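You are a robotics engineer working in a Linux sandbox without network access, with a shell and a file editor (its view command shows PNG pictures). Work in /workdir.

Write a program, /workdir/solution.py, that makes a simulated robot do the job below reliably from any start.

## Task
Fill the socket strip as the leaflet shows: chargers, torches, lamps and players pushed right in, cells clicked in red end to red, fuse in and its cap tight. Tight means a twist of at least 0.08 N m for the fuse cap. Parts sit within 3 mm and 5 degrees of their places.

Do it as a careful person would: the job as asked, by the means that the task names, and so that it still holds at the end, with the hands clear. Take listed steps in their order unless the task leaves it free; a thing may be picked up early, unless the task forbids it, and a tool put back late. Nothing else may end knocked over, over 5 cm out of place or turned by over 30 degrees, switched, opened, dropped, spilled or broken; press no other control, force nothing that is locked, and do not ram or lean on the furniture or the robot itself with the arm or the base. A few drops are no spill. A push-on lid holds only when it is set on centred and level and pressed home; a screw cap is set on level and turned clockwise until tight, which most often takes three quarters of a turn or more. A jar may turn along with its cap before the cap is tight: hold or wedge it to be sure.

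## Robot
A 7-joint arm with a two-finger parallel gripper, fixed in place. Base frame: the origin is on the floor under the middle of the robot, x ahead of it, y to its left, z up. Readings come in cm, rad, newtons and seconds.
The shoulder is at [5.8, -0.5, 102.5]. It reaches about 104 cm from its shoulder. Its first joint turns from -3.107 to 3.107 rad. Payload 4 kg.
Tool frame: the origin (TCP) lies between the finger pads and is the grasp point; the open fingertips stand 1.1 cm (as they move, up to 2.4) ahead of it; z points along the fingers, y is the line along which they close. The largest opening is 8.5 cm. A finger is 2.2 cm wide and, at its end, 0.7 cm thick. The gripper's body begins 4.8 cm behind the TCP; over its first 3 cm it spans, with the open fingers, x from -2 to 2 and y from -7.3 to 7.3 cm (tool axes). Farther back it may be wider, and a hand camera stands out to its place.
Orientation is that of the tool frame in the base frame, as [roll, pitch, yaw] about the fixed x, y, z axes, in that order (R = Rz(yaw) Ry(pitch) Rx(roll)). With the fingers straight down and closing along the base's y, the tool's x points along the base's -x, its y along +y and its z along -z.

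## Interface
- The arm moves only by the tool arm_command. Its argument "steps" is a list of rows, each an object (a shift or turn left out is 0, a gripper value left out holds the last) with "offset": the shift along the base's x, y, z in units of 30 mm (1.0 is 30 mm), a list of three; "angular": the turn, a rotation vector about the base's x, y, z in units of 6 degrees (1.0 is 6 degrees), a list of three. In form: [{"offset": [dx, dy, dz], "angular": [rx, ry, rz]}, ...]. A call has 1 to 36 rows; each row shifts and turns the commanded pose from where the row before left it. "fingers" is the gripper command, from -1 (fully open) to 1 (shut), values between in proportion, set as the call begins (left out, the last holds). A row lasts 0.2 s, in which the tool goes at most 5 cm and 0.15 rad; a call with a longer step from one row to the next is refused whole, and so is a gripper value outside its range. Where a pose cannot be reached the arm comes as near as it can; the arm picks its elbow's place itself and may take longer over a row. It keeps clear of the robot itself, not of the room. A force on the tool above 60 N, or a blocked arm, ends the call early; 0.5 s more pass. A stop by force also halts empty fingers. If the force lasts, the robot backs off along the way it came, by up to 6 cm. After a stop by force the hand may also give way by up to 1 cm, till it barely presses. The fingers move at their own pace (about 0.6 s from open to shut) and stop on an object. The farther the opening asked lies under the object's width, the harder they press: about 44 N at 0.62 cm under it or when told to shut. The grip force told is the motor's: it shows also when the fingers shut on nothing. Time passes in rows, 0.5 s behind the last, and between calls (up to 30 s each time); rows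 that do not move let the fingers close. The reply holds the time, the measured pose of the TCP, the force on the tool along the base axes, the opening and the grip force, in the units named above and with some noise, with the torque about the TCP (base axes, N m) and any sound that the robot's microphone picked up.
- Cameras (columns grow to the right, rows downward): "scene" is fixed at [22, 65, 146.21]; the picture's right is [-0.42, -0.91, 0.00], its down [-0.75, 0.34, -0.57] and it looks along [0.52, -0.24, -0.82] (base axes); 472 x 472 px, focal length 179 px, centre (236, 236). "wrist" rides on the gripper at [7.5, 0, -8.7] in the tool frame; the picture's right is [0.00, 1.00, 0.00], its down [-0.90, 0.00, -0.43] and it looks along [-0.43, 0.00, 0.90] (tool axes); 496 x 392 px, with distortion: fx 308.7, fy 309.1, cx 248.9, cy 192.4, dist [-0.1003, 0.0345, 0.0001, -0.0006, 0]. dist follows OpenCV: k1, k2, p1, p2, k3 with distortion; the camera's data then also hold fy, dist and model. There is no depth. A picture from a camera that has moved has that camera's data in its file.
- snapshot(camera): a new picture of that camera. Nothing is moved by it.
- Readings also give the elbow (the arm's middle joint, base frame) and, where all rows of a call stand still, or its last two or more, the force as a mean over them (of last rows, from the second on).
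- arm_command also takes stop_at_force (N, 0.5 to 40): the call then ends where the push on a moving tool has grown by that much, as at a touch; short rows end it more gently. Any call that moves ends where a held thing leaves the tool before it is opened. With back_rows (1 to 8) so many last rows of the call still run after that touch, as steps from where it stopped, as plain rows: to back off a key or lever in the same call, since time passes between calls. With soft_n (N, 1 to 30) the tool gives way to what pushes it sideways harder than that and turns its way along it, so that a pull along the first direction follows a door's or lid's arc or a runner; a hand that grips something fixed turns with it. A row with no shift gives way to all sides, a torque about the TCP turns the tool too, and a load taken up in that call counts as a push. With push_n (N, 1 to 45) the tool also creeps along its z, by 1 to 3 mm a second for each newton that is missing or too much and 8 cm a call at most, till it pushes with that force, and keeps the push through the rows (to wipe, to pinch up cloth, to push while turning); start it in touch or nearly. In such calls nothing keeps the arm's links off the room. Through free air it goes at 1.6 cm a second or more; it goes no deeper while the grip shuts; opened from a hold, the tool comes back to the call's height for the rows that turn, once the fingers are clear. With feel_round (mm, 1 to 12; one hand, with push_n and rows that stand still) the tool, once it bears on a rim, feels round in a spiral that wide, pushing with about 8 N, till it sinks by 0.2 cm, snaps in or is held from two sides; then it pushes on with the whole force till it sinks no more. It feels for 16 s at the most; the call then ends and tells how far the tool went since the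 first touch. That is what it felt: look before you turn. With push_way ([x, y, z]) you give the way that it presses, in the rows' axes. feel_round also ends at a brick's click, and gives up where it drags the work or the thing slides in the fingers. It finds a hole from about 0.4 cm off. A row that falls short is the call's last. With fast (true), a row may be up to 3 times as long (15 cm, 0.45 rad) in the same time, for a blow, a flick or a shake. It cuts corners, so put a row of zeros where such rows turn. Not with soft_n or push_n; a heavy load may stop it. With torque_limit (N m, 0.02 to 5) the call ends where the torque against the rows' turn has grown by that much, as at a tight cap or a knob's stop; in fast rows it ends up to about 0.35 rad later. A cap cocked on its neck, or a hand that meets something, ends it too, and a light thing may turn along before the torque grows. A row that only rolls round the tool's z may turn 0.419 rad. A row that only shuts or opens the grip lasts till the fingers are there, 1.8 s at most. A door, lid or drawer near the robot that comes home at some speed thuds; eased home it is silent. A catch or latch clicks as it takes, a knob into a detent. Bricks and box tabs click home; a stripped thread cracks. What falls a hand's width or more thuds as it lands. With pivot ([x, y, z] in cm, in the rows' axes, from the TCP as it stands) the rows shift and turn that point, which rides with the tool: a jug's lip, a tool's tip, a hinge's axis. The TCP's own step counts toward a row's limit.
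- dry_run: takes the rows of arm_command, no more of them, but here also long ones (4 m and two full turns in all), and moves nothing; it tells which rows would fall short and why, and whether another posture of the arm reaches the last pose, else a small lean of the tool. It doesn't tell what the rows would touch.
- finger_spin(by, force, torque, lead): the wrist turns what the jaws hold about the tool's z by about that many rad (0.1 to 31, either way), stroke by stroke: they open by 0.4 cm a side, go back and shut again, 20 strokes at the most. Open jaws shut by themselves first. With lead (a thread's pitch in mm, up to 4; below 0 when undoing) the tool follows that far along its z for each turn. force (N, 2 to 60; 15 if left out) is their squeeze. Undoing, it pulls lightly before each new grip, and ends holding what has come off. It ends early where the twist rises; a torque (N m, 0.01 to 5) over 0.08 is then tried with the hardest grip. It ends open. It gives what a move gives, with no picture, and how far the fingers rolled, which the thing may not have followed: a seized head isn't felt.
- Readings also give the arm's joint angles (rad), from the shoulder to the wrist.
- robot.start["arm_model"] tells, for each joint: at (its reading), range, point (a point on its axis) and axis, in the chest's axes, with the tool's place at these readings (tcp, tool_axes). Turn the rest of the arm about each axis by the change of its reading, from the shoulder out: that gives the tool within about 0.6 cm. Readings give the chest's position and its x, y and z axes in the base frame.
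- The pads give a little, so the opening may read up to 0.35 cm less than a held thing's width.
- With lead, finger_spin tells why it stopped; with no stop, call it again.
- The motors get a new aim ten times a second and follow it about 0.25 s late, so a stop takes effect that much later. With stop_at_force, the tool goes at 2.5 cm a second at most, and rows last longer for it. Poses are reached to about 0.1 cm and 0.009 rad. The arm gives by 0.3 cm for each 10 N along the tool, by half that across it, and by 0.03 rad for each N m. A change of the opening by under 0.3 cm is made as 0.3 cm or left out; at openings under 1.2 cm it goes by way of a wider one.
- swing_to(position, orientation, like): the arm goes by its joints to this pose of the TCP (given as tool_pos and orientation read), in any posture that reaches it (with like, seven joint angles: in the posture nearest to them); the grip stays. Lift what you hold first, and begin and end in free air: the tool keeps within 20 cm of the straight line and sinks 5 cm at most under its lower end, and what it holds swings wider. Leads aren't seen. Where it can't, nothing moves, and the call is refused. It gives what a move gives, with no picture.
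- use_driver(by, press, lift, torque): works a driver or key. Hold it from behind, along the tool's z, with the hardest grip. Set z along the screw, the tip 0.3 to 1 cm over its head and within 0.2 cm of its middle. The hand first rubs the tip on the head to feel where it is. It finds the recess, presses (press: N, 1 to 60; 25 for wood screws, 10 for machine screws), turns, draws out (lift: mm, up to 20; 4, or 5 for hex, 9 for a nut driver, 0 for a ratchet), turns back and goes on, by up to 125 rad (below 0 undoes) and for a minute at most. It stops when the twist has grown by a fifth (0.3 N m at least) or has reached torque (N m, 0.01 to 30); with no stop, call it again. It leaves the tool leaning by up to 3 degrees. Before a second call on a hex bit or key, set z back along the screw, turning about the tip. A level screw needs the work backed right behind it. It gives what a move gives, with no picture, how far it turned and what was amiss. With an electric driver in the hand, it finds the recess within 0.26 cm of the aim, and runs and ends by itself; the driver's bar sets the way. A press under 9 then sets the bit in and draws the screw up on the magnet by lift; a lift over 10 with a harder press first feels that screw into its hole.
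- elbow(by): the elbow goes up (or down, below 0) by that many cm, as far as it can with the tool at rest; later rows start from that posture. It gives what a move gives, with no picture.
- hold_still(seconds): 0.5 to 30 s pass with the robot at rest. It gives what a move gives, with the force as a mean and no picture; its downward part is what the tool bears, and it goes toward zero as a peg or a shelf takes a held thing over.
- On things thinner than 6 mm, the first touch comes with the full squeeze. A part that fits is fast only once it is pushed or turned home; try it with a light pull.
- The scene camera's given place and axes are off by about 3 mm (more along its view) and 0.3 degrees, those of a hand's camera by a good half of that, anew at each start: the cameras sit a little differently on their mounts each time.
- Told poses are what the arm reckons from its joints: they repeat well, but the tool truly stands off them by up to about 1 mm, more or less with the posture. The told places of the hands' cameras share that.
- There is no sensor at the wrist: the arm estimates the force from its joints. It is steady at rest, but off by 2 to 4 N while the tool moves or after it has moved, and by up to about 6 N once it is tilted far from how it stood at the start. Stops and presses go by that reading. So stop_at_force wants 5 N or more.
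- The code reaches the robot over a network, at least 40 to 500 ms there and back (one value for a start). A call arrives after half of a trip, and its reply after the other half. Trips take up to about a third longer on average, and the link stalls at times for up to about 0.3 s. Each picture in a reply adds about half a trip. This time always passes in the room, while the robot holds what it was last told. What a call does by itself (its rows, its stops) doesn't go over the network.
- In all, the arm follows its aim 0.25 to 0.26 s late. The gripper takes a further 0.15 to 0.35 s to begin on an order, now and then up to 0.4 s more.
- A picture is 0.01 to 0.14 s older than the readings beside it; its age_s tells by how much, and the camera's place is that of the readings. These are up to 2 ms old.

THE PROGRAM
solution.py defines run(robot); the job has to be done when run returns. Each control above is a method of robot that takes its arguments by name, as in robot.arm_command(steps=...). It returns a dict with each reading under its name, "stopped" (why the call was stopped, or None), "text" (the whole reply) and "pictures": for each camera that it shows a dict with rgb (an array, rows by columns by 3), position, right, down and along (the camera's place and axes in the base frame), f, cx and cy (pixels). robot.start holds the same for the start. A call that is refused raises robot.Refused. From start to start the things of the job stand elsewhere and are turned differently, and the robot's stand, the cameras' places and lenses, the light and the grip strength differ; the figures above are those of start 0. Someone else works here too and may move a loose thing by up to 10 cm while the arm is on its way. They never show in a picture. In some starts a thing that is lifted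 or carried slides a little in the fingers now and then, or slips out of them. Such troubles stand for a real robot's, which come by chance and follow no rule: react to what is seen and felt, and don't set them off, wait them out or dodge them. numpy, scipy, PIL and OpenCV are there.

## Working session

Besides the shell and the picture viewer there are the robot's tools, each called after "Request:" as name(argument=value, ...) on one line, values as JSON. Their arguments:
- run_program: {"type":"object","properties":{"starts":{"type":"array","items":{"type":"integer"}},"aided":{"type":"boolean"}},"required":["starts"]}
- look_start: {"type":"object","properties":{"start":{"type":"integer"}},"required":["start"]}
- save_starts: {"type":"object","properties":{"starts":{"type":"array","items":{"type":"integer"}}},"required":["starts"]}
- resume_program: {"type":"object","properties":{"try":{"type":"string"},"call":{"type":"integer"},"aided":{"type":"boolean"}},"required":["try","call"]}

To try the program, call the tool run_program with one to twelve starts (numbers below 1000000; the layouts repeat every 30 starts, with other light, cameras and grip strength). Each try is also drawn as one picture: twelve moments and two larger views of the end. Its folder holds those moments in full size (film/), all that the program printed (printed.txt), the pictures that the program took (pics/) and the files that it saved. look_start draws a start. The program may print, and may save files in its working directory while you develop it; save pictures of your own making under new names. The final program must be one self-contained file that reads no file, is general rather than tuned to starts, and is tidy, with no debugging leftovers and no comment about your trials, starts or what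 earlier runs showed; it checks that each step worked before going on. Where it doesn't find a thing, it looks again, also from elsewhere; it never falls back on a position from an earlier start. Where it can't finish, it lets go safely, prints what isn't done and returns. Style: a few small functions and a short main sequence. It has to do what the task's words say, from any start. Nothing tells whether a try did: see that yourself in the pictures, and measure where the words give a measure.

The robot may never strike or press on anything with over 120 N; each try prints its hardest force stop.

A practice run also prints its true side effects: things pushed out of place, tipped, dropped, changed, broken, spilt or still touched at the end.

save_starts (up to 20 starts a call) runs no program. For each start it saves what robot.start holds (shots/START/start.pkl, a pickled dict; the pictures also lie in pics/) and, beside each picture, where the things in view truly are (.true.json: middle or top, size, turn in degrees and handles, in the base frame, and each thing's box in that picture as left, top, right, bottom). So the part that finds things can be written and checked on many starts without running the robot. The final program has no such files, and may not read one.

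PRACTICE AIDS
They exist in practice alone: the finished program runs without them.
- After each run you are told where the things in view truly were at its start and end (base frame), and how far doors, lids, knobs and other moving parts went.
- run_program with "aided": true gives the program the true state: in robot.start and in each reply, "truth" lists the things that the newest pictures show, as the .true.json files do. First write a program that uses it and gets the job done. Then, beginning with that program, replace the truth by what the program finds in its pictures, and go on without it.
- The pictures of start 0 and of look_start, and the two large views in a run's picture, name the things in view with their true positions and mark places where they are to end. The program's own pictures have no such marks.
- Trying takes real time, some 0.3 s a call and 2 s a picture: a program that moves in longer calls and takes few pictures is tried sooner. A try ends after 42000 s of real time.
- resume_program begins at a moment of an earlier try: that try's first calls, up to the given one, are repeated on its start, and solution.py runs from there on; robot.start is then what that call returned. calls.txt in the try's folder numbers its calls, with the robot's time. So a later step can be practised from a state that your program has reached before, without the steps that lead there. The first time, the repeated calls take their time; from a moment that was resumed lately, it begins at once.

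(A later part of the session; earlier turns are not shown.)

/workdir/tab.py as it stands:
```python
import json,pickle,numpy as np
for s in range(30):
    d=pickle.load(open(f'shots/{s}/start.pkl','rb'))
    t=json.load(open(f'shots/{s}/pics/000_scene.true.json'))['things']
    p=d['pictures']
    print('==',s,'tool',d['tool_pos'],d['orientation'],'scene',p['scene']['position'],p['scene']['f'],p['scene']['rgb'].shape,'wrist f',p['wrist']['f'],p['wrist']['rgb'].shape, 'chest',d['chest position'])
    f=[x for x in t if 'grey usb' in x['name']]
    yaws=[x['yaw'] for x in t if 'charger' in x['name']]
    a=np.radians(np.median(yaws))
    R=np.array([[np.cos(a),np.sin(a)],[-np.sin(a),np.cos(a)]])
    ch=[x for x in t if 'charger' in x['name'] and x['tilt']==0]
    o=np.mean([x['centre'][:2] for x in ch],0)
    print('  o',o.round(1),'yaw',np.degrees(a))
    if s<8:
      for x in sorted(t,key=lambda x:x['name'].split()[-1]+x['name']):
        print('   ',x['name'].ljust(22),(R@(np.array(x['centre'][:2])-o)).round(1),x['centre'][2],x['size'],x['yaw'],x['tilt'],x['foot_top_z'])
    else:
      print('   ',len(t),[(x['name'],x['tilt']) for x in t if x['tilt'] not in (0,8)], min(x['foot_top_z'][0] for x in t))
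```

View /workdir/pics/a.png

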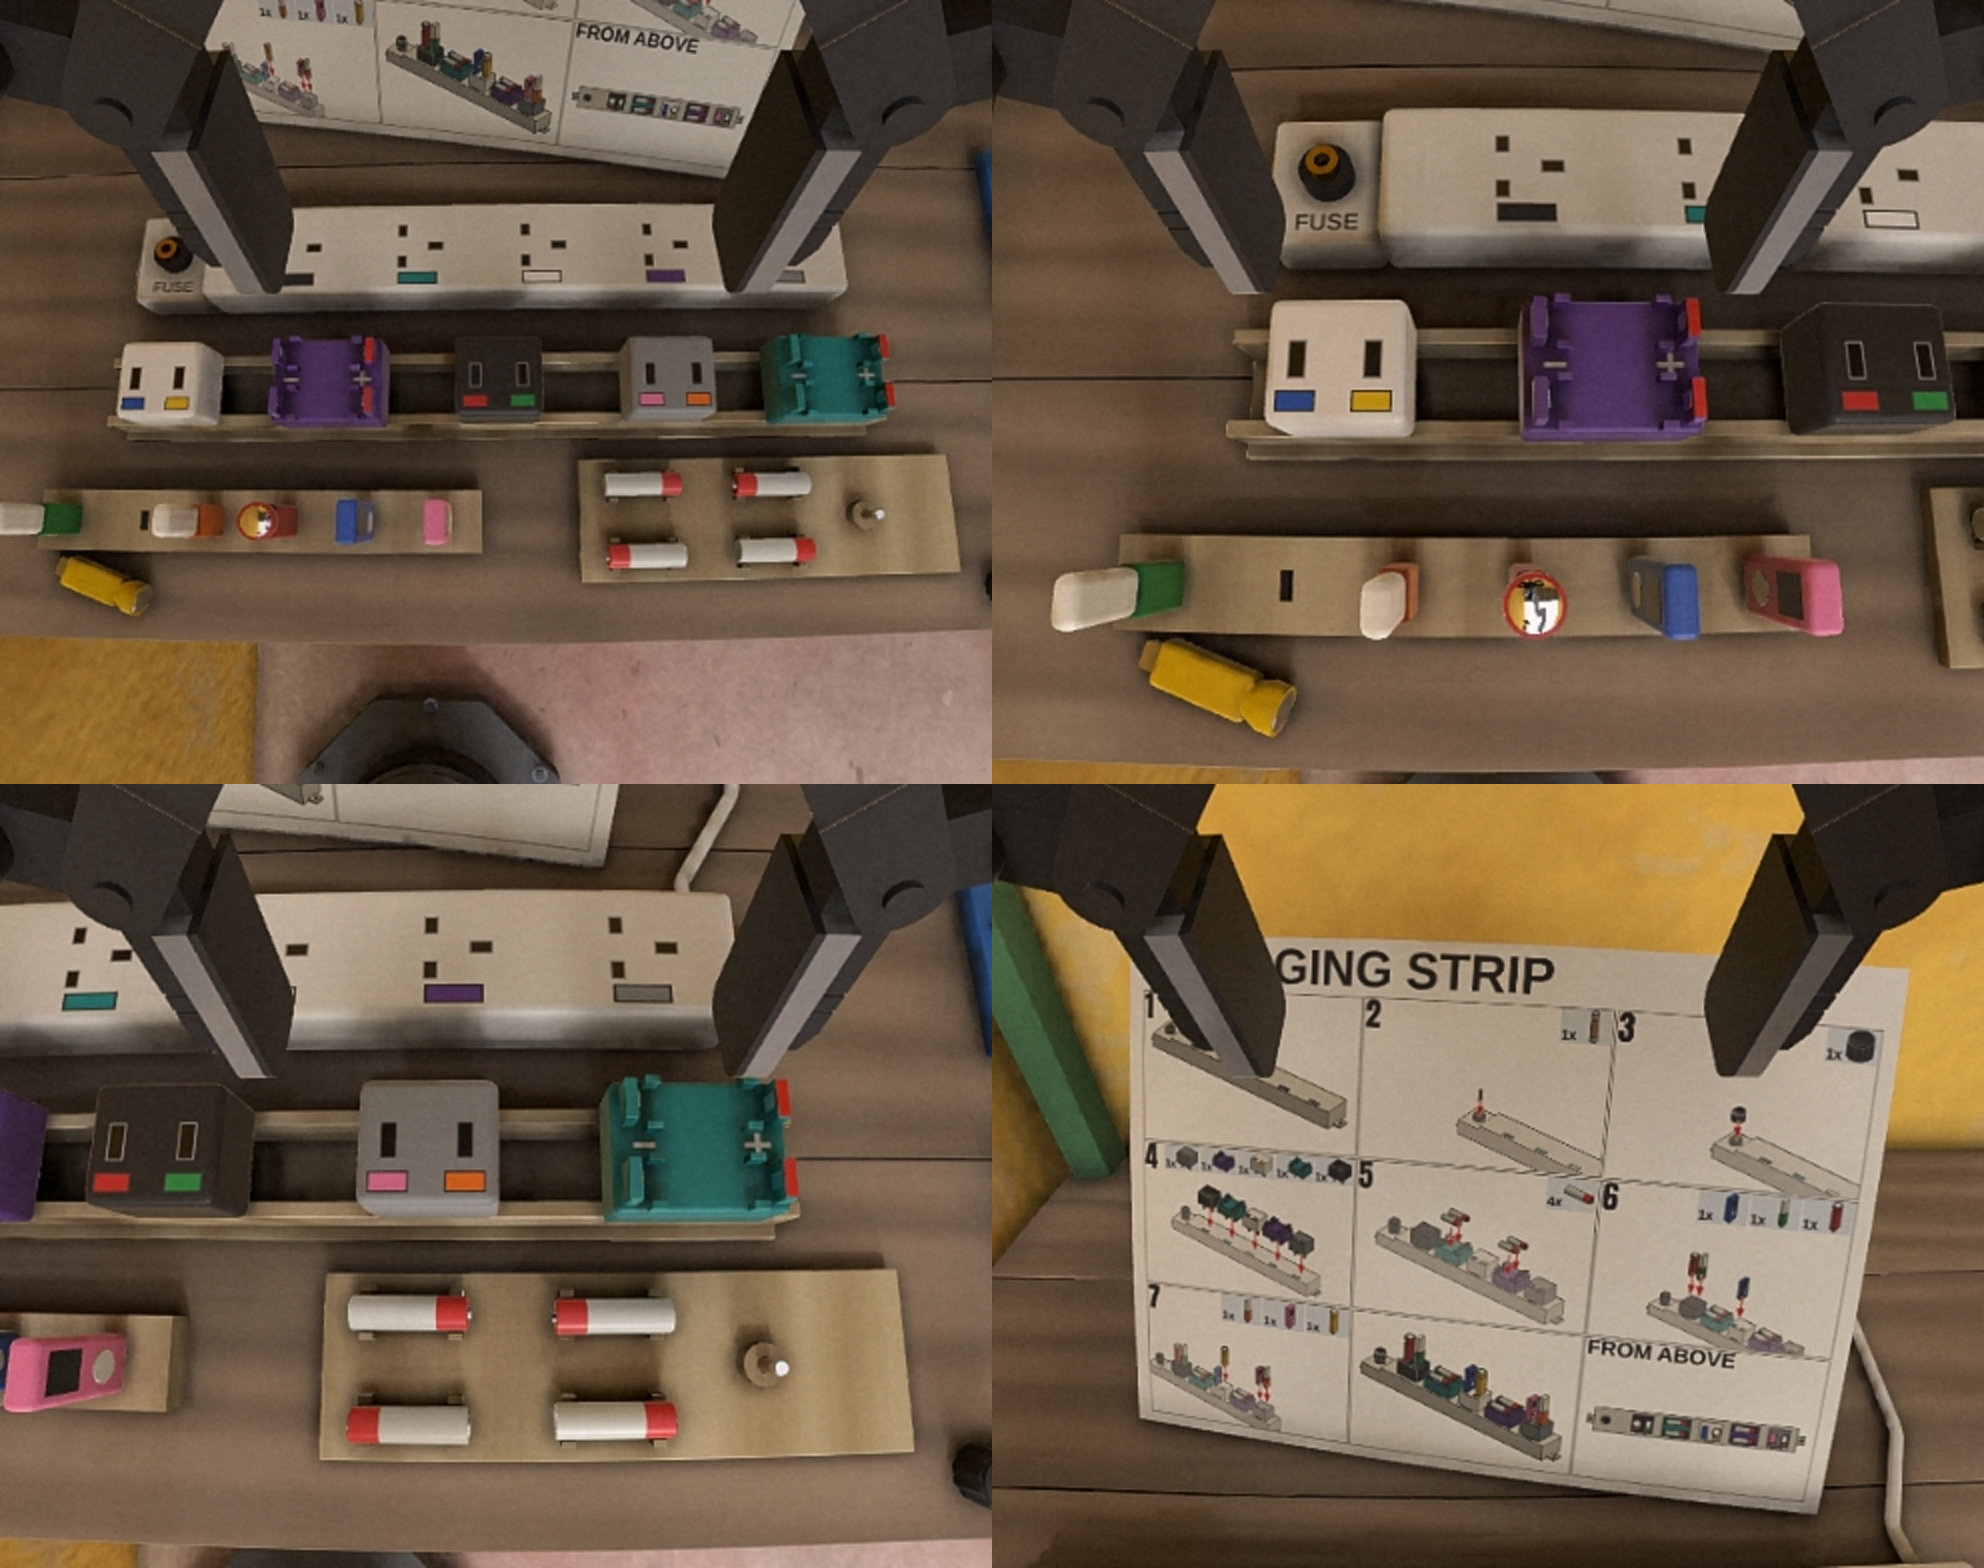

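View /workdir/pics/b.png

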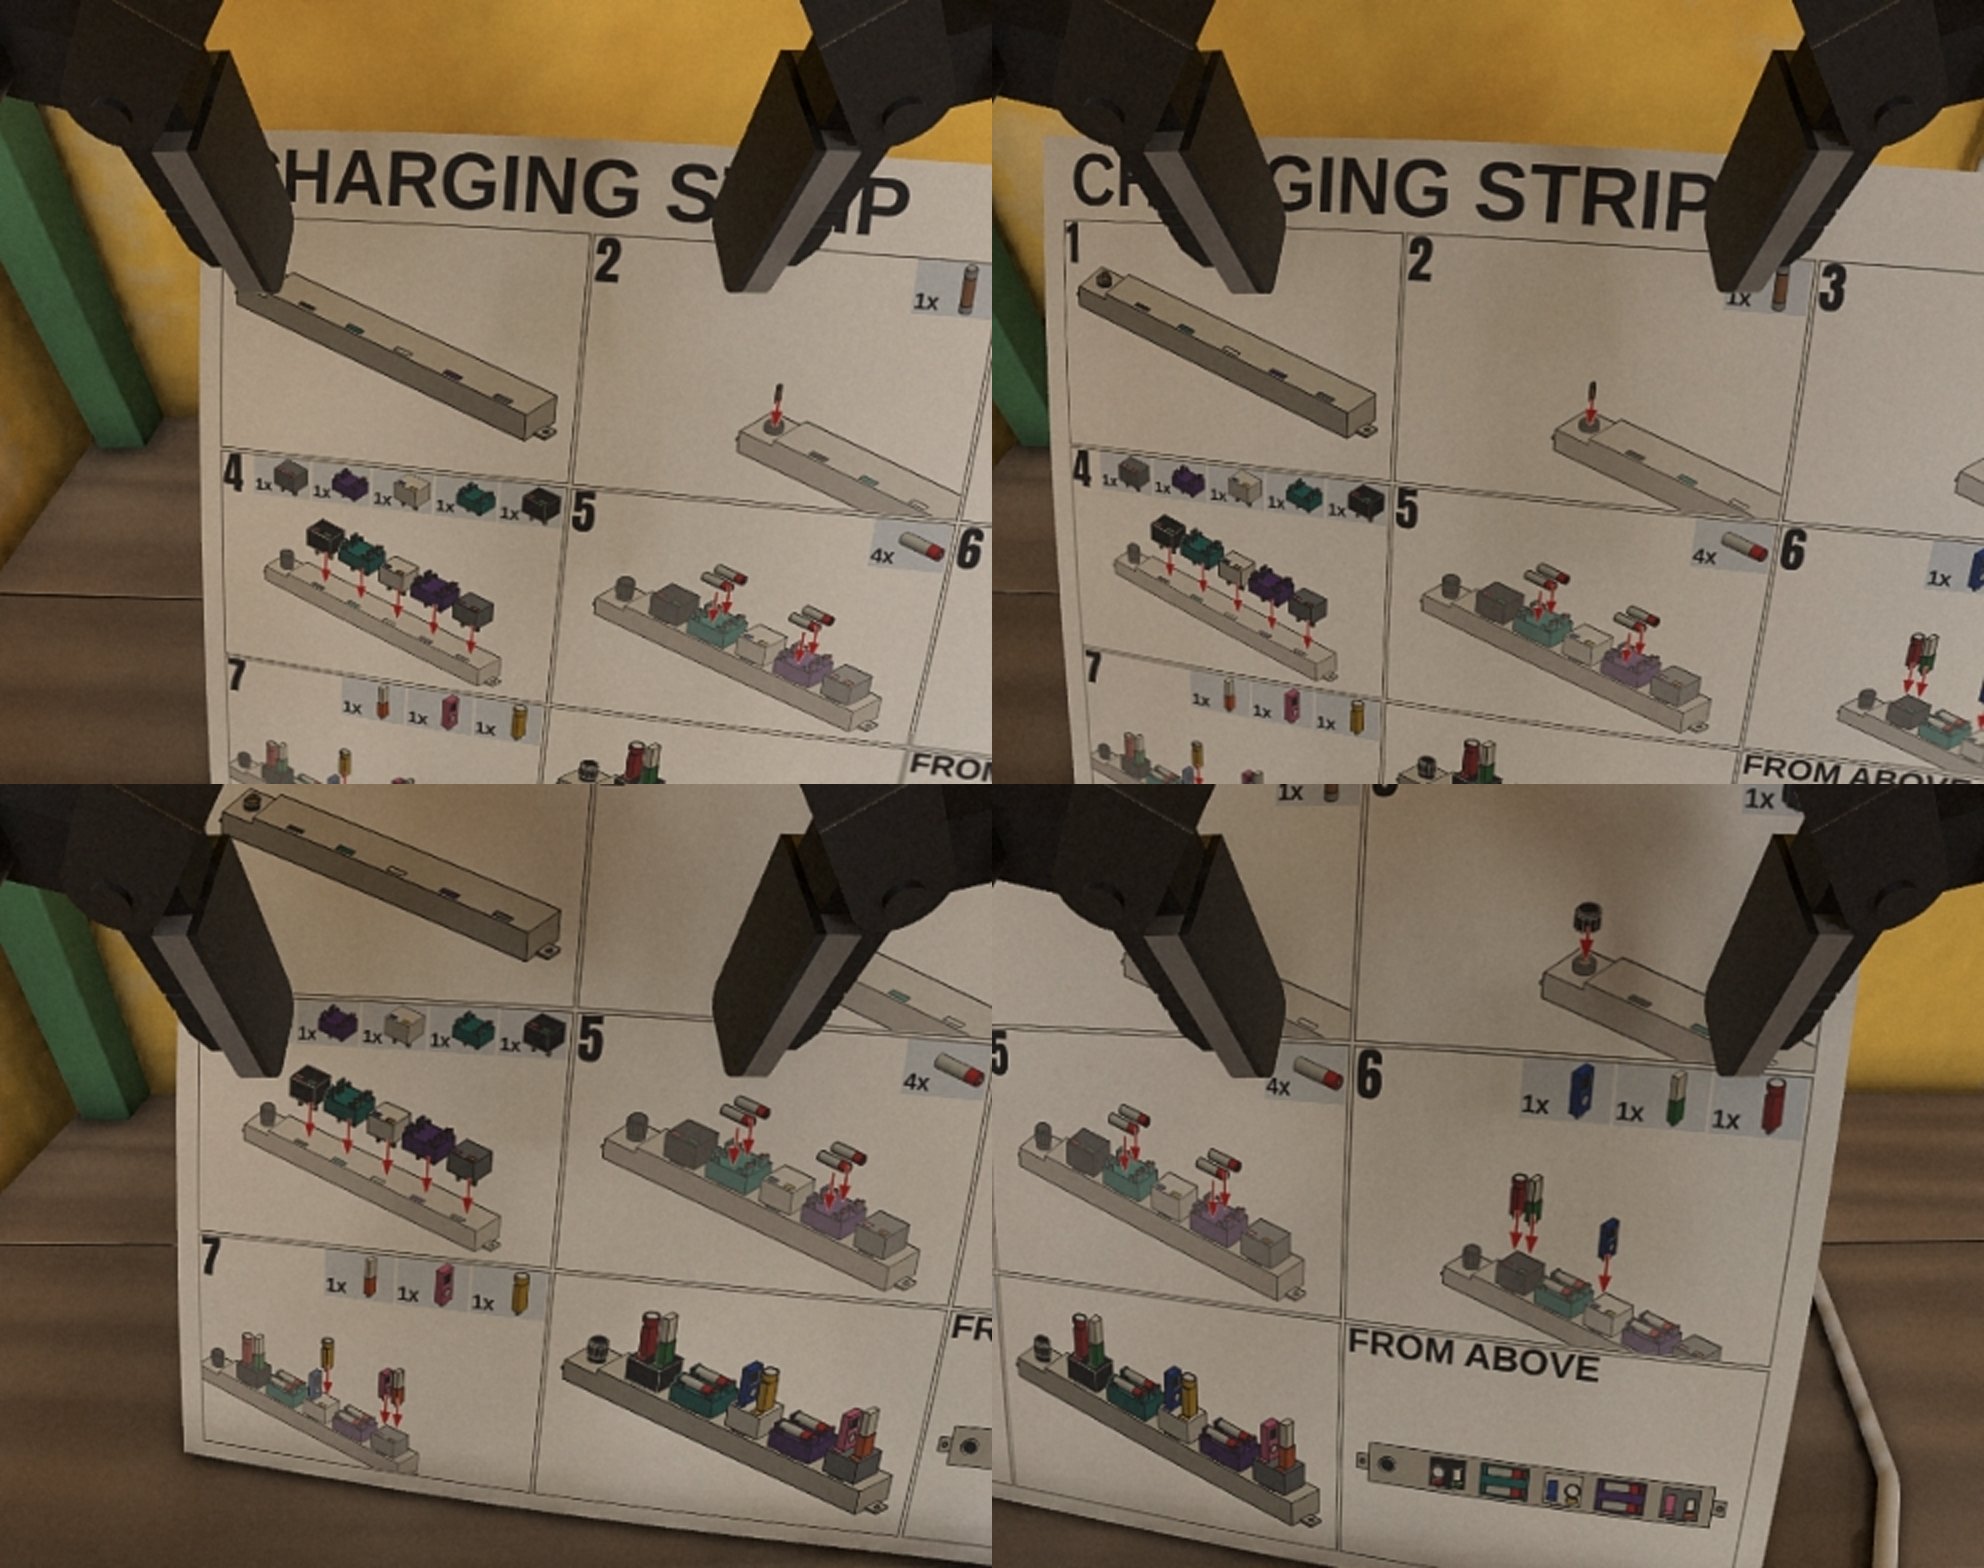

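```bash
cd /workdir
cat > kin.py <<'E'
import numpy as np, pickle, json
from scipy.spatial.transform import Rotation as Rot
for s in [0,1,2,4,5]:
    d=pickle.load(open(f'shots/{s}/start.pkl','rb')); m=d['arm_model']
    def fk(q):
        T=np.eye(4); pts=[]
        for i in range(7):
            p=np.array(m['point'][i]); R=Rot.from_rotvec(np.array(m['axis'][i])*(q[i]-m['at'][i])).as_matrix()
            pts.append((T[:3,:3]@p+T[:3,3], T[:3,:3]@m['axis'][i]))
            A=np.eye(4);A[:3,:3]=R;A[:3,3]=p-R@p; T=T@A
        return T[:3,:3]@m['tcp']+T[:3,3], T[:3,:3]@np.array(m['tool_axes']).T, pts
    p,R,pts=fk(np.zeros(7))
    print(s,p.round(2),R.round(3).tolist())
    if s<2:
        for a,b in pts: print(a.round(2),b.round(3))
    print(d['pictures']['wrist']['f'],d['pictures']['wrist']['dist'],d['pictures']['wrist']['cx'])
    R=Rot.from_euler('xyz',d['orientation']).as_matrix(); w=d['pictures']['wrist']
    print(R.T@(w['position']-d['tool_pos']), (R.T@np.column_stack([w['right'],w['down'],w['along']])).round(4).T.tolist())
for s in range(30):
    t=json.load(open(f'shots/{s}/pics/000_scene.true.json'))['things']
    pk=[x for x in t if 'pink' in x['name']][0]; a=np.radians(pk['yaw']); u=np.array([np.cos(a),np.sin(a)]); v=np.array([-u[1],u[0]])
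    o=np.array(pk['centre'][:2])+3.6*u+8.5*v
    print(s,pk['yaw'],o.round(1),'robot in bench',np.round([(np.array([6,0])-o)@u,(np.array([6,0])-o)@v],1),[round(np.linalg.norm(o+k*u+9*v-[6,0]),1) for k in (-22,0,19)], [ (x['name'],x['tilt']) for x in t if 'fuse' in x['name']])
E
python3 kin.py
```

```text
0 [  6.     0.14 104.47] [[-1.0, 0.0, 0.0], [-0.0, -1.0, 0.0], [0.0, 0.0, 1.0]]
[  6.     0.   -12.84] [0. 0. 1.]
[ 6.   -0.54  0.  ] [-0.  1.  0.]
[ 6.   -1.18 21.04] [-0. -0. -1.]
[ 6.   -0.54 42.08] [-0.  1.  0.]
[ 6.    0.09 62.93] [-0.  0. -1.]
[ 6.    0.12 73.52] [-0.  1. -0.]
[ 6.    0.14 90.27] [-0. -0. -1.]
308.7 [-1.003e-01  3.450e-02  1.000e-04 -6.000e-04  0.000e+00] 248.9
[ 7.56248719 -0.13791074 -8.7352257 ] [[-0.0006, 1.0, 0.0004], [-0.9033, -0.0004, -0.4293], [-0.4293, -0.0007, 0.9033]]
1 [  6.     0.14 104.47] [[-1.0, -0.0, 0.0], [0.0, -1.0, 0.0], [0.0, 0.0, 1.0]]
[  6.     0.   -12.84] [0. 0. 1.]
[ 6.   -0.54  0.  ] [-0.  1.  0.]
[ 6.   -1.17 21.04] [-0.  0. -1.]
[ 6.   -0.54 42.08] [ 0.  1. -0.]
[ 6.    0.1  62.92] [-0. -0. -1.]
[ 6.    0.12 73.52] [-0.  1. -0.]
[ 6.01  0.13 90.26] [-0. -0. -1.]
308.7 [-1.003e-01  3.450e-02  1.000e-04 -6.000e-04  0.000e+00] 248.9
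[ 7.53979932  0.12683456 -8.7300767 ] [[-0.0002, 1.0, -0.0006], [-0.9028, -0.0005, -0.43], [-0.43, 0.0005, 0.9028]]
2 [  6.     0.13 104.46] [[-1.0, -0.0, -0.0], [0.0, -1.0, -0.0], [-0.0, -0.0, 1.0]]
308.7 [-1.003e-01  3.450e-02  1.000e-04 -6.000e-04  0.000e+00] 248.9
[ 7.44992757  0.12957724 -8.70992474] [[-0.0021, 1.0, 0.0007], [-0.9021, -0.0016, -0.4315], [-0.4315, -0.0015, 0.9021]]
4 [  6.     0.15 104.47] [[-1.0, -0.0, -0.0], [0.0, -1.0, 0.0], [-0.0, 0.0, 1.0]]
308.7 [-1.003e-01  3.450e-02  1.000e-04 -6.000e-04  0.000e+00] 248.9
[ 7.42001055  0.01205452 -8.71000563] [[0.0001, 1.0, -0.0006], [-0.9026, -0.0002, -0.4303], [-0.4303, 0.0006, 0.9026]]
5 [  6.02   0.14 104.47] [[-1.0, -0.0, 0.0], [0.0, -1.0, -0.0], [0.0, -0.0, 1.0]]
308.7 [-1.003e-01  3.450e-02  1.000e-04 -6.000e-04  0.000e+00] 248.9
[ 7.51723621  0.11548663 -8.69493661] [[-0.001, 1.0, 0.0019], [-0.9025, -0.0001, -0.4307], [-0.4307, -0.0022, 0.9025]]
0 -45.0 [44.6 48.8] robot in bench [  7.2 -61.7] [np.float64(76.5), np.float64(71.1), np.float64(71.7)] [('fuse', 0)]
1 -45.0 [51.7 34.6] robot in bench [ -7.8 -56.7] [np.float64(67.2), np.float64(66.2), np.float64(71.0)] [('fuse', 0)]
2 -135.0 [ 41.7 -44.7] robot in bench [ -6.4 -56.8] [np.float64(67.6), np.float64(66.1), np.float64(70.5)] [('fuse cap', 0)]
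3 -45.0 [48.2 38.1] robot in bench [ -2.9 -56.7] [np.float64(68.4), np.float64(65.8), np.float64(69.3)] [('fuse cap', 0)]
4 -90.0 [ 56.  -12.1] robot in bench [-12.1 -50. ] [np.float64(59.8), np.float64(60.2), np.float64(66.7)] [('fuse cap', 23)]
5 -45.0 [48.2 31.1] robot in bench [ -7.8 -51.8] [np.float64(62.4), np.float64(61.3), np.float64(66.4)] [('fuse', 0)]
6 -45.0 [55.3 38.1] robot in bench [ -7.9 -61.7] [np.float64(72.1), np.float64(71.2), np.float64(75.7)] [('fuse', 0)]
7 -45.0 [44.7 27.6] robot in bench [ -7.8 -46.8] [np.float64(57.6), np.float64(56.4), np.float64(61.9)] [('fuse', 0)]
8 -45.0 [48.2 31.1] robot in bench [ -7.8 -51.8] [np.float64(62.4), np.float64(61.3), np.float64(66.4)] [('fuse cap', 90)]
9 -45.0 [44.7 41.7] robot in bench [  2.1 -56.8] [np.float64(70.1), np.float64(65.8), np.float64(67.9)] [('fuse', 0)]
10 -45.0 [51.7 41.7] robot in bench [ -2.8 -61.7] [np.float64(73.3), np.float64(70.8), np.float64(74.0)] [('fuse', 0)]
11 -45.0 [41.1 38.2] robot in bench [  2.2 -51.8] [np.float64(65.4), np.float64(60.8), np.float64(63.1)] [('fuse', 0)]
12 -45.0 [55.3 38.2] robot in bench [ -7.8 -61.8] [np.float64(72.2), np.float64(71.2), np.float64(75.7)] [('fuse', 0)]
13 -45.0 [44.7 27.6] robot in bench [ -7.8 -46.8] [np.float64(57.6), np.float64(56.4), np.float64(61.9)] [('fuse', 0)]
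14 -45.0 [48.2 38.2] robot in bench [ -2.8 -56.8] [np.float64(68.5), np.float64(65.9), np.float64(69.3)] [('fuse', 0)]
15 -45.0 [44.7 27.6] robot in bench [ -7.8 -46.8] [np.float64(57.6), np.float64(56.4), np.float64(61.9)] [('fuse', 0)]
16 -135.0 [ 41.7 -44.7] robot in bench [ -6.4 -56.8] [np.float64(67.6), np.float64(66.1), np.float64(70.5)] [('fuse cap', 23)]
17 -45.0 [44.7 27.6] robot in bench [ -7.8 -46.8] [np.float64(57.6), np.float64(56.4), np.float64(61.9)] [('fuse', 0)]
18 -45.0 [37.6 41.7] robot in bench [  7.1 -51.8] [np.float64(67.4), np.float64(61.2), np.float64(61.9)] [('fuse', 0)]
19 -45.0 [55.3 38.2] robot in bench [ -7.8 -61.8] [np.float64(72.2), np.float64(71.2), np.float64(75.7)] [('fuse', 0)]
20 -45.0 [48.2 45.2] robot in bench [  2.1 -61.7] [np.float64(74.7), np.float64(70.8), np.float64(72.7)] [('fuse', 0)]
21 -45.0 [44.7 34.6] robot in bench [ -2.9 -51.8] [np.float64(63.7), np.float64(60.8), np.float64(64.6)] [('fuse', 0)]
22 -45.0 [41.1 38.2] robot in bench [  2.2 -51.8] [np.float64(65.4), np.float64(60.8), np.float64(63.1)] [('fuse cap', 0)]
23 -45.0 [41.1 45.2] robot in bench [  7.1 -56.7] [np.float64(71.9), np.float64(66.1), np.float64(66.8)] [('fuse', 0)]
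24 -45.0 [48.2 31.1] robot in bench [ -7.8 -51.8] [np.float64(62.4), np.float64(61.3), np.float64(66.4)] [('fuse cap', 0)]
25 -45.0 [48.2 38.1] robot in bench [ -2.9 -56.7] [np.float64(68.4), np.float64(65.8), np.float64(69.3)] [('fuse', 0)]
26 -45.0 [48.2 38.2] robot in bench [ -2.8 -56.8] [np.float64(68.5), np.float64(65.9), np.float64(69.3)] [('fuse cap', 0)]
27 -45.0 [41.1 31.1] robot in bench [ -2.8 -46.8] [np.float64(59.0), np.float64(55.8), np.float64(59.9)] [('fuse cap', 24)]
28 -45.0 [55.3 38.2] robot in bench [ -7.8 -61.8] [np.float64(72.2), np.float64(71.2), np.float64(75.7)] [('fuse', 0)]
29 -45.0 [48.2 45.2] robot in bench [  2.1 -61.7] [np.float64(74.7), np.float64(70.8), np.float64(72.7)] [('fuse', 0)]
```

```bash
mkdir -p /workdir/dev; cd /workdir; cat > dev/x0.py <<'E'
import numpy as np, pickle, time
from scipy.spatial.transform import Rotation as Rot
def rotv(w): return Rot.from_rotvec(w).as_matrix()
def rz(a): return rotv([0,0,a])
DOWN=np.diag([1.,-1,-1])
CT=np.column_stack([[0,1,0],[-0.9024,0,-0.4311],[-0.4311,0,0.9024]]); CP=np.array([7.5,0,-8.7])
class A:
    def __init__(s,robot):
        s.robot=robot; s.r=robot.start; s.pics=[]
        s.truth=robot.start.get('truth')
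        pk=[x for x in s.truth if 'pink' in x['name']][0]; s.yaw=np.radians(pk['yaw']); s.B=rz(s.yaw)
        s.o=np.array(pk['centre'][:2]+[0])+s.B@[3.6,8.5,0]
    def pose(s): return np.array(s.r['tool_pos']), Rot.from_euler('xyz', s.r['orientation']).as_matrix()
    def split(s,p,R):
        z=R[:,2]; ax=np.cross([0,0,-1],z); n=np.linalg.norm(ax); t=ax/max(n,1e-9)*np.arctan2(n,-z[2])
        x=rotv(-t)@R[:,0]; az=np.arctan2(p[1],p[0]-6)
        return t, az+(np.arctan2(x[1],x[0])-az+np.pi)%(2*np.pi)-np.pi
    def go(s,p,R,step=4,**kw):
        p0,R0=s.pose(); t0,y0=s.split(p0,R0); t1,y1=s.split(p,R)
        n=int(max(np.ceil(np.linalg.norm(p-p0)/step),np.ceil((np.linalg.norm(t1-t0)+abs(y1-y0))/0.14),1))
        rows=[];Rp=R0
        for i in range(1,n+1):
            f=i/n; Ri=rotv(t0+(t1-t0)*f)@rz(y0+(y1-y0)*f)@DOWN
            rows.append(dict(offset=list((p-p0)/n/3),angular=list(np.degrees(Rot.from_matrix(Ri@Rp.T).as_rotvec())/6)));Rp=Ri
        for k in range(0,n,36):
            s.r=s.robot.arm_command(steps=rows[k:k+36],**kw)
        q,Q=s.pose()
        print('go t',s.r['time_s'],'err',(q-p).round(2),np.degrees(Rot.from_matrix(Q@R.T).as_rotvec()).round(2),s.r['joint angles'],s.r['ft_force'],s.r['width'],s.r['stopped'],[v for k,v in s.r.items() if 'reach' in k])
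    def gob(s,p,R,**kw): s.go(s.o+s.B@p,s.B@R,**kw)
    def view(s,target,az,el,dist):
        az,el=np.radians([az,el]); R=rz(az)@rotv([0,np.pi/2-el-np.radians(25.53),0])@DOWN
        pc=np.array(target)-R@CT[:,2]*dist
        return pc-R@CP,R
    def look(s,target,az,el,dist,up=0):
        p,R=s.view(target,az,el,dist)
        if up:
            q,Q=s.pose(); s.go(np.array([q[0],q[1],max(q[2],up)]),Q); s.gob(np.array([p[0],p[1],max(p[2],up)]),R)
        s.gob(p,R); s.snap()
    def snap(s,cam='wrist'):
        r=s.robot.snapshot(camera=cam)
        s.pics.append(dict(pic=r['pictures'][cam],pose=s.pose(),truth=r.get('truth'),width=s.r['width'],o=s.o,B=s.B,q=s.r['joint angles']))
        pickle.dump(s.pics,open('pics.pkl','wb'))
E
cat dev/x0.py - > solution.py <<'E'
def run(robot):
    a=A(robot)
    t=time.time()
    p,R=a.view([0,0,74],90,85,36); a.gob(p,R)
    for i in range(3): a.gob(p,R)
    for i in range(2):
        a.r=robot.arm_command(steps=[{}]); print(a.r['tool_pos'],a.r['orientation'])
    for d in ([.03,0,0],[.06,0,0],[.1,0,0],[0,0,0],[0,.05,0],[0,0,.05],[0,0,0]): a.gob(p+d,R)
    print('real',time.time()-t)
    a.snap(); print('real',time.time()-t)
    a.look([-20,9,76],90,88,17); a.look([-20,9,76],0,60,17); a.look([-20,9,76],-60,50,17)
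    a.look([-4,9,76],0,70,19); a.look([12,9,76],0,70,19);a.look([17,9,76],180,70,19); a.look([0,9,76],180,70,19)
    a.look([-10.4,0,79],180,55,16);a.look([-10.4,0,79],90,88,15);a.look([-10.4,0,79],0,55,16);a.look([-10.4,0,79],-65,45,17)
    a.look([-20.8,0,79],-65,45,17); a.look([-20.8,0,79],90,88,15); a.look([-20.8,0,78],160,45,17)
    a.look([-26,-10,77],160,45,19); a.look([-27,-12,74],90,88,20); a.look([-16,-8.5,77],-50,40,19); a.look([-6,-8.5,77],0,40,17); a.look([-6,-8.5,77],150,50,17)
    a.look([14,-8.5,75],90,88,15); a.look([14,-8.5,75],-50,40,16); a.look([24.4,-8.5,75],0,40,15);a.look([34.7,-13.6,74],0,45,14);a.look([34.7,-13.6,74],90,88,14)
    a.look([20.7,0,77],0,35,17)
    print('real',time.time()-t)
E
```

```text
(no output)
```

Request:
run_program(starts=[1], aided=true)

```text
start 1: the program ran to its end; ended at 126 s after 64 calls; force stops 0; side effects: none; picture: runs/005_start1/film.png
truly, at the start (base frame, cm): fuse middle [62.9, 11.3, 75.1], turned -45.0 degrees; black usb charger middle [51.7, 34.5, 76.7], turned -45.0 degrees; red usb torch middle [36.0, 38.2, 77.1], turned -45.0 degrees; green usb lamp middle [25.4, 48.8, 77.7], turned -45.0 degrees; teal cell charger middle [66.4, 19.9, 76.9], turned -45.0 degrees; rechargeable cell middle [53.9, 23.5, 74.9], turned -45.0 degrees; rechargeable cell middle [50.7, 20.3, 74.9], turned 135.0 degrees; white usb charger middle [37.0, 49.2, 76.7], turned -45.0 degrees; blue usb player middle [39.6, 34.7, 76.9], turned -45.0 degrees; yellow usb torch middle [23.7, 44.7, 73.8], turned 117.0 degrees; purple cell charger middle [44.3, 41.9, 76.9], turned -45.0 degrees; rechargeable cell middle [59.8, 17.4, 74.9], turned 135.0 degrees; rechargeable cell middle [56.8, 14.4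, 74.9], turned -45.0 degrees; grey usb charger middle [59.1, 27.2, 76.7], turned -45.0 degrees; pink usb player middle [43.1, 31.1, 76.9], turned -45.0 degrees; orange usb lamp middle [32.5, 41.7, 77.7], turned -45.0 degrees
truly, at the end (base frame, cm): fuse middle [62.9, 11.3, 75.1], turned -45.0 degrees; black usb charger middle [51.7, 34.5, 76.7], turned -45.0 degrees; red usb torch middle [36.0, 38.2, 77.1], turned -45.0 degrees; green usb lamp middle [25.4, 48.8, 77.7], turned -45.0 degrees; teal cell charger middle [66.4, 19.9, 76.9], turned -45.0 degrees; rechargeable cell middle [53.9, 23.5, 74.9], turned -45.0 degrees; rechargeable cell middle [50.7, 20.3, 74.9], turned 135.0 degrees; white usb charger middle [37.0, 49.2, 76.7], turned -45.0 degrees; blue usb player middle [39.6, 34.7, 76.9], turned -45.0 degrees; purple cell charger middle [44.3, 41.9, 76.9], turned -45.0 degrees; rechargeable cell middle [59.8, 17.4, 74.9], turned 135.0 degrees; rechargeable cell middle [56.8, 14.4, 74.9], turned -45.0 degrees; grey usb charger middle [59.1, 27.2, 76.7], turned -45.0 degrees; pink usb player middle [43.1, 31.1, 76.9], turned -45.0 degrees; orange usb lamp middle [32.5, 41.7, 77.7], turned -45.0 degrees; fuse cap middle [72.9, -5.2, 74.1], turned 44.0 degrees
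[0.15 0.28 0.26] [1.178, 0.841, 0.492, 1.321, -0.229, 1.063, 1.642] [0.8, -0.4, -1.7] 8.53 None []
go t 53.4 err [ 0.05 -0.04  0.15] [-0.08 -0.19 -0.11] [1.229, 0.641, 0.553, 1.955, -1.014, 0.349, 0.869] [1.7, 0.5, -1.0] 8.53 None []
go t 57.9 err [-0.12  0.01  0.  ] [ 0.09 -0.03 -0.22] [1.211, 0.962, 0.976, 1.361, -0.944, 1.33, -0.929] [0.9, 1.0, 0.2] 8.53 None []
go t 61.6 err [-0.04 -0.01  0.05] [ 0.09 -0.12  0.25] [1.405, 0.871, 1.152, 1.805, -1.283, 1.04, -1.653] [0.1, 0.3, -1.2] 8.53 None []
go t 63.8 err [-0.01  0.04 -0.07] [-0.06 -0.19 -0.48] [1.637, 0.894, 1.169, 1.784, -1.274, 0.984, -1.897] [1.2, 0.8, -0.5] 8.53 None []
go t 69.5 err [ 0.06 -0.17 -0.08] [-0.08 -0.19  0.12] [1.588, 0.731, 0.764, 1.901, -1.03, 0.429, 0.627] [2.4, 0.4, -2.6] 8.53 None []
go t 73.8 err [ 0.11 -0.02 -0.04] [-0.14 -0.28  0.18] [1.426, 1.098, 0.728, 0.901, -0.34, 1.478, 1.098] [-0.6, -0.4, -2.7] 8.53 None []
go t 76.0 err [ 0.57 -0.39  0.07] [-0.08 -0.13 -0.89] [1.658, 0.967, 0.737, 1.213, -0.33, 1.365, 0.99] [1.4, -1.3, -1.2] 8.53 None []
go t 78.9 err [2.93 5.5  1.69] [-44.45   7.84  64.98] [1.457, 0.885, 0.281, 1.213, 0.012, 1.309, 0.726] [0.7, -0.4, -0.6] 8.53 stopped in row 2: the arm was blocked; the commanded pose is now the measured one []
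go t 86.8 err [ 0.09 -0.09  0.04] [ 0.05 -0.09 -0.15] [1.23, 0.562, 0.728, 2.154, -1.318, 0.703, -1.173] [0.3, 0.8, 0.2] 8.53 None []
go t 90.1 err [-0.04  0.04 -0.12] [-0.1   0.01  0.12] [0.82, 0.822, 0.635, 1.611, -0.887, 1.243, -0.602] [-0.1, 1.7, -2.4] 8.53 None []
go t 96.5 err [ 0.04 -0.09  0.02] [-0.   -0.09  0.1 ] [1.084, 0.761, 0.314, 1.511, -0.003, 1.033, 1.0] [0.3, -0.5, -0.5] 8.53 None []
go t 100.5 err [ 0.06 -0.06  0.02] [-0.16 -0.11 -0.1 ] [0.024, 0.682, -0.246, 2.023, -0.567, 0.126, 1.147] [-0.3, 1.0, -0.4] 8.53 None []
go t 106.1 err [-0.03 -0.05 -0.03] [ 0.03 -0.3  -0.13] [0.361, 0.782, 0.44, 1.733, -1.005, 0.906, -0.967] [1.5, 2.0, -0.6] 8.53 None []
go t 109.4 err [-0.03  0.02 -0.03] [-0.1  -0.15 -0.05] [0.15, 1.133, 0.358, 0.874, -0.599, 1.532, -0.586] [-0.8, 2.2, 0.4] 8.53 None []
go t 111.5 err [0.02 0.03 0.  ] [ 0.27  0.31 -0.08] [0.026, 1.194, 0.412, 0.763, -0.572, 1.546, -0.485] [0.1, 2.1, -1.6] 8.53 None []
go t 116.1 err [-0.01  0.01  0.12] [ 0.04 -0.31 -0.22] [-0.323, 0.86, -0.183, 1.635, -0.473, 0.468, 1.405] [1.6, 0.9, -1.7] 8.53 None []
go t 125.4 err [-0.25  0.04 -0.03] [ 0.06 -0.41 -0.16] [0.093, 1.482, -1.168, 0.028, 0.735, 1.943, -1.004] [1.4, 1.6, -2.2] 8.53 None []
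real 71.62076020240784
```

```bash
cd /workdir; d=$(ls -d runs/* | tail -1); echo $d; cut -c1-230 $d/printed.txt
```

```text
runs/005_start1
go t 5.5 err [-0.05  0.04 -0.04] [ 0.21 -0.17 -0.18] [0.972, 0.44, 0.531, 1.597, -0.419, 0.841, 0.492] [1.0, 0.6, -1.4] 8.53 None []
go t 7.3 err [ 0.07 -0.11 -0.07] [-0.39 -0.04  0.27] [0.969, 0.445, 0.531, 1.588, -0.414, 0.852, 0.499] [-0.5, 0.6, -1.3] 8.53 None []
go t 8.5 err [0.05 0.02 0.06] [ 0.27  0.46 -0.23] [0.963, 0.443, 0.527, 1.585, -0.424, 0.857, 0.494] [-0.2, 0.3, -0.8] 8.53 None []
go t 9.7 err [-0.03  0.    0.01] [-0.22 -0.2   0.27] [0.97, 0.442, 0.529, 1.59, -0.414, 0.85, 0.494] [0.7, -0.2, 0.0] 8.53 None []
[51.03, 33.99, 99.1] [3.138, -0.358, 0.789]
[51.03, 33.99, 99.09] [3.138, -0.358, 0.789]
go t 13.1 err [ 0.06 -0.02  0.  ] [-0.15 -0.12  0.13] [0.969, 0.443, 0.529, 1.588, -0.415, 0.848, 0.496] [-0.3, -0.4, -1.7] 8.53 None []
go t 14.2 err [0.03 0.02 0.  ] [-0.15 -0.12  0.13] [0.969, 0.443, 0.529, 1.59, -0.415, 0.848, 0.496] [-0.2, -0.3, -1.6] 8.53 None []
go t 15.4 err [0.   0.02 0.  ] [ 0.33 -0.21 -0.39] [0.967, 0.438, 0.529, 1.599, -0.421, 0.838, 0.492] [-0.8, -0.6, -1.7] 8.53 None []
go t 16.5 err [-0.02  0.    0.02] [-0.    0.43  0.2 ] [0.963, 0.443, 0.525, 1.585, -0.419, 0.859, 0.496] [1.0, 0.6, -0.8] 8.53 None []
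go t 17.6 err [-0.06 -0.02 -0.02] [-0.15 -0.12  0.13] [0.97, 0.442, 0.529, 1.592, -0.414, 0.846, 0.492] [-0.2, 0.9, -1.0] 8.53 None []
go t 18.7 err [ 0.05  0.   -0.02] [-0.19 -0.08 -0.38] [0.972, 0.442, 0.531, 1.59, -0.412, 0.848, 0.483] [-0.1, 0.6, -0.9] 8.53 None []
go t 19.9 err [-0.04  0.01 -0.02] [0.43 0.37 0.25] [0.956, 0.44, 0.52, 1.592, -0.426, 0.85, 0.504] [0.1, 0.8, -1.1] 8.53 None []
real 9.791579484939575
real 10.37881326675415
go t 23.1 err [ 0.03 -0.02 -0.04] [-0.07 -0.42 -0.06] [1.299, 0.812, 0.461, 1.585, -0.543, 0.44, 0.201] [-0.7, -0.7, -0.3] 8.53 None []
go t 27.6 err [ 0.01  0.03 -0.  ] [ 0.1  -0.02  0.02] [1.192, 1.127, 0.799, 0.862, -0.801, 1.384, -1.375] [0.0, 1.9, 0.7] 8.53 None []
go t 31.1 err [-0.05  0.07 -0.05] [ 0.32  0.   -0.29] [1.354, 1.016, 0.927, 1.321, -1.059, 1.056, -2.105] [2.1, 0.3, -0.2] 8.53 None []
go t 34.8 err [ 0.15 -0.07  0.03] [-0.04 -0.08  0.31] [1.061, 1.105, 0.859, 0.881, -0.661, 1.37, -1.225] [0.8, 0.4, -1.4] 8.53 None []
go t 37.1 err [-0.05 -0.01 -0.02] [ 0.04  0.17 -0.04] [0.775, 1.155, 0.846, 0.731, -0.677, 1.419, -1.044] [-1.6, -0.1, -2.3] 8.53 None []
go t 43.7 err [0.14 0.17 0.02] [ 0.33  0.36 -0.12] [0.421, 1.271, 0.323, 0.29, -0.401, 1.641, 2.021] [0.1, -0.6, -0.6] 8.53 None []
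go t 46.3 err [-0.03 -0.13  0.01] [-0.28 -0.33 -0.19] [0.742, 1.047, 0.358, 0.819, -0.407, 1.347, 1.899] [2.1, -0.7, -1.7] 8.53 None []
go t 48.8 err [-0.03  0.08 -0.03] [0.15 0.28 0.26] [1.178, 0.841, 0.492, 1.321, -0.229, 1.063, 1.642] [0.8, -0.4, -1.7] 8.53 None []
go t 53.4 err [ 0.05 -0.04  0.15] [-0.08 -0.19 -0.11] [1.229, 0.641, 0.553, 1.955, -1.014, 0.349, 0.869] [1.7, 0.5, -1.0] 8.53 None []
go t 57.9 err [-0.12  0.01  0.  ] [ 0.09 -0.03 -0.22] [1.211, 0.962, 0.976, 1.361, -0.944, 1.33, -0.929] [0.9, 1.0, 0.2] 8.53 None []
go t 61.6 err [-0.04 -0.01  0.05] [ 0.09 -0.12  0.25] [1.405, 0.871, 1.152, 1.805, -1.283, 1.04, -1.653] [0.1, 0.3, -1.2] 8.53 None []
go t 63.8 err [-0.01  0.04 -0.07] [-0.06 -0.19 -0.48] [1.637, 0.894, 1.169, 1.784, -1.274, 0.984, -1.897] [1.2, 0.8, -0.5] 8.53 None []
go t 69.5 err [ 0.06 -0.17 -0.08] [-0.08 -0.19  0.12] [1.588, 0.731, 0.764, 1.901, -1.03, 0.429, 0.627] [2.4, 0.4, -2.6] 8.53 None []
go t 73.8 err [ 0.11 -0.02 -0.04] [-0.14 -0.28  0.18] [1.426, 1.098, 0.728, 0.901, -0.34, 1.478, 1.098] [-0.6, -0.4, -2.7] 8.53 None []
go t 76.0 err [ 0.57 -0.39  0.07] [-0.08 -0.13 -0.89] [1.658, 0.967, 0.737, 1.213, -0.33, 1.365, 0.99] [1.4, -1.3, -1.2] 8.53 None []
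go t 78.9 err [2.93 5.5  1.69] [-44.45   7.84  64.98] [1.457, 0.885, 0.281, 1.213, 0.012, 1.309, 0.726] [0.7, -0.4, -0.6] 8.53 stopped in row 2: the arm was blocked; the commanded pose is now the measured one []
go t 86.8 err [ 0.09 -0.09  0.04] [ 0.05 -0.09 -0.15] [1.23, 0.562, 0.728, 2.154, -1.318, 0.703, -1.173] [0.3, 0.8, 0.2] 8.53 None []
go t 90.1 err [-0.04  0.04 -0.12] [-0.1   0.01  0.12] [0.82, 0.822, 0.635, 1.611, -0.887, 1.243, -0.602] [-0.1, 1.7, -2.4] 8.53 None []
go t 96.5 err [ 0.04 -0.09  0.02] [-0.   -0.09  0.1 ] [1.084, 0.761, 0.314, 1.511, -0.003, 1.033, 1.0] [0.3, -0.5, -0.5] 8.53 None []
go t 100.5 err [ 0.06 -0.06  0.02] [-0.16 -0.11 -0.1 ] [0.024, 0.682, -0.246, 2.023, -0.567, 0.126, 1.147] [-0.3, 1.0, -0.4] 8.53 None []
go t 106.1 err [-0.03 -0.05 -0.03] [ 0.03 -0.3  -0.13] [0.361, 0.782, 0.44, 1.733, -1.005, 0.906, -0.967] [1.5, 2.0, -0.6] 8.53 None []
go t 109.4 err [-0.03  0.02 -0.03] [-0.1  -0.15 -0.05] [0.15, 1.133, 0.358, 0.874, -0.599, 1.532, -0.586] [-0.8, 2.2, 0.4] 8.53 None []
go t 111.5 err [0.02 0.03 0.  ] [ 0.27  0.31 -0.08] [0.026, 1.194, 0.412, 0.763, -0.572, 1.546, -0.485] [0.1, 2.1, -1.6] 8.53 None []
go t 116.1 err [-0.01  0.01  0.12] [ 0.04 -0.31 -0.22] [-0.323, 0.86, -0.183, 1.635, -0.473, 0.468, 1.405] [1.6, 0.9, -1.7] 8.53 None []
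go t 125.4 err [-0.25  0.04 -0.03] [ 0.06 -0.41 -0.16] [0.093, 1.482, -1.168, 0.028, 0.735, 1.943, -1.004] [1.4, 1.6, -2.2] 8.53 None []
real 71.62076020240784
```

```bash
cd /workdir; cat > dev/mont.py <<'E'
import cv2,numpy as np,pickle,sys
def mont(ims,cols,path,scale=1):
    ims=[cv2.resize(i,None,fx=scale,fy=scale,interpolation=cv2.INTER_CUBIC) for i in ims]
    h=max(i.shape[0] for i in ims); w=max(i.shape[1] for i in ims)
    ims=[np.pad(i,((0,h-i.shape[0]),(0,w-i.shape[1]),(0,0))) for i in ims]
    while len(ims)%cols: ims.append(np.zeros_like(ims[0]))
    cv2.imwrite(path,np.vstack([np.hstack(ims[i:i+cols]) for i in range(0,len(ims),cols)])[...,::-1])
if __name__=='__main__':
    P=pickle.load(open(sys.argv[1]+'/pics.pkl','rb')); idx=eval(sys.argv[2]); 
    ims=[]
    for i in idx:
        im=np.ascontiguousarray(P[i]['pic']['rgb']); cv2.putText(im,str(i),(3,14),0,.5,(0,255,0)); ims.append(im)
    mont(ims,int(sys.argv[3]),sys.argv[5] if len(sys.argv)>5 else 'pics/a.png',float(sys.argv[4]))
E
python3 dev/mont.py runs/005_start1 "range(0,12)" 4 1 pics/a.png;python3 dev/mont.py runs/005_start1 "range(12,26)" 4 1 pics/b.png
```

```text
(no output)
```

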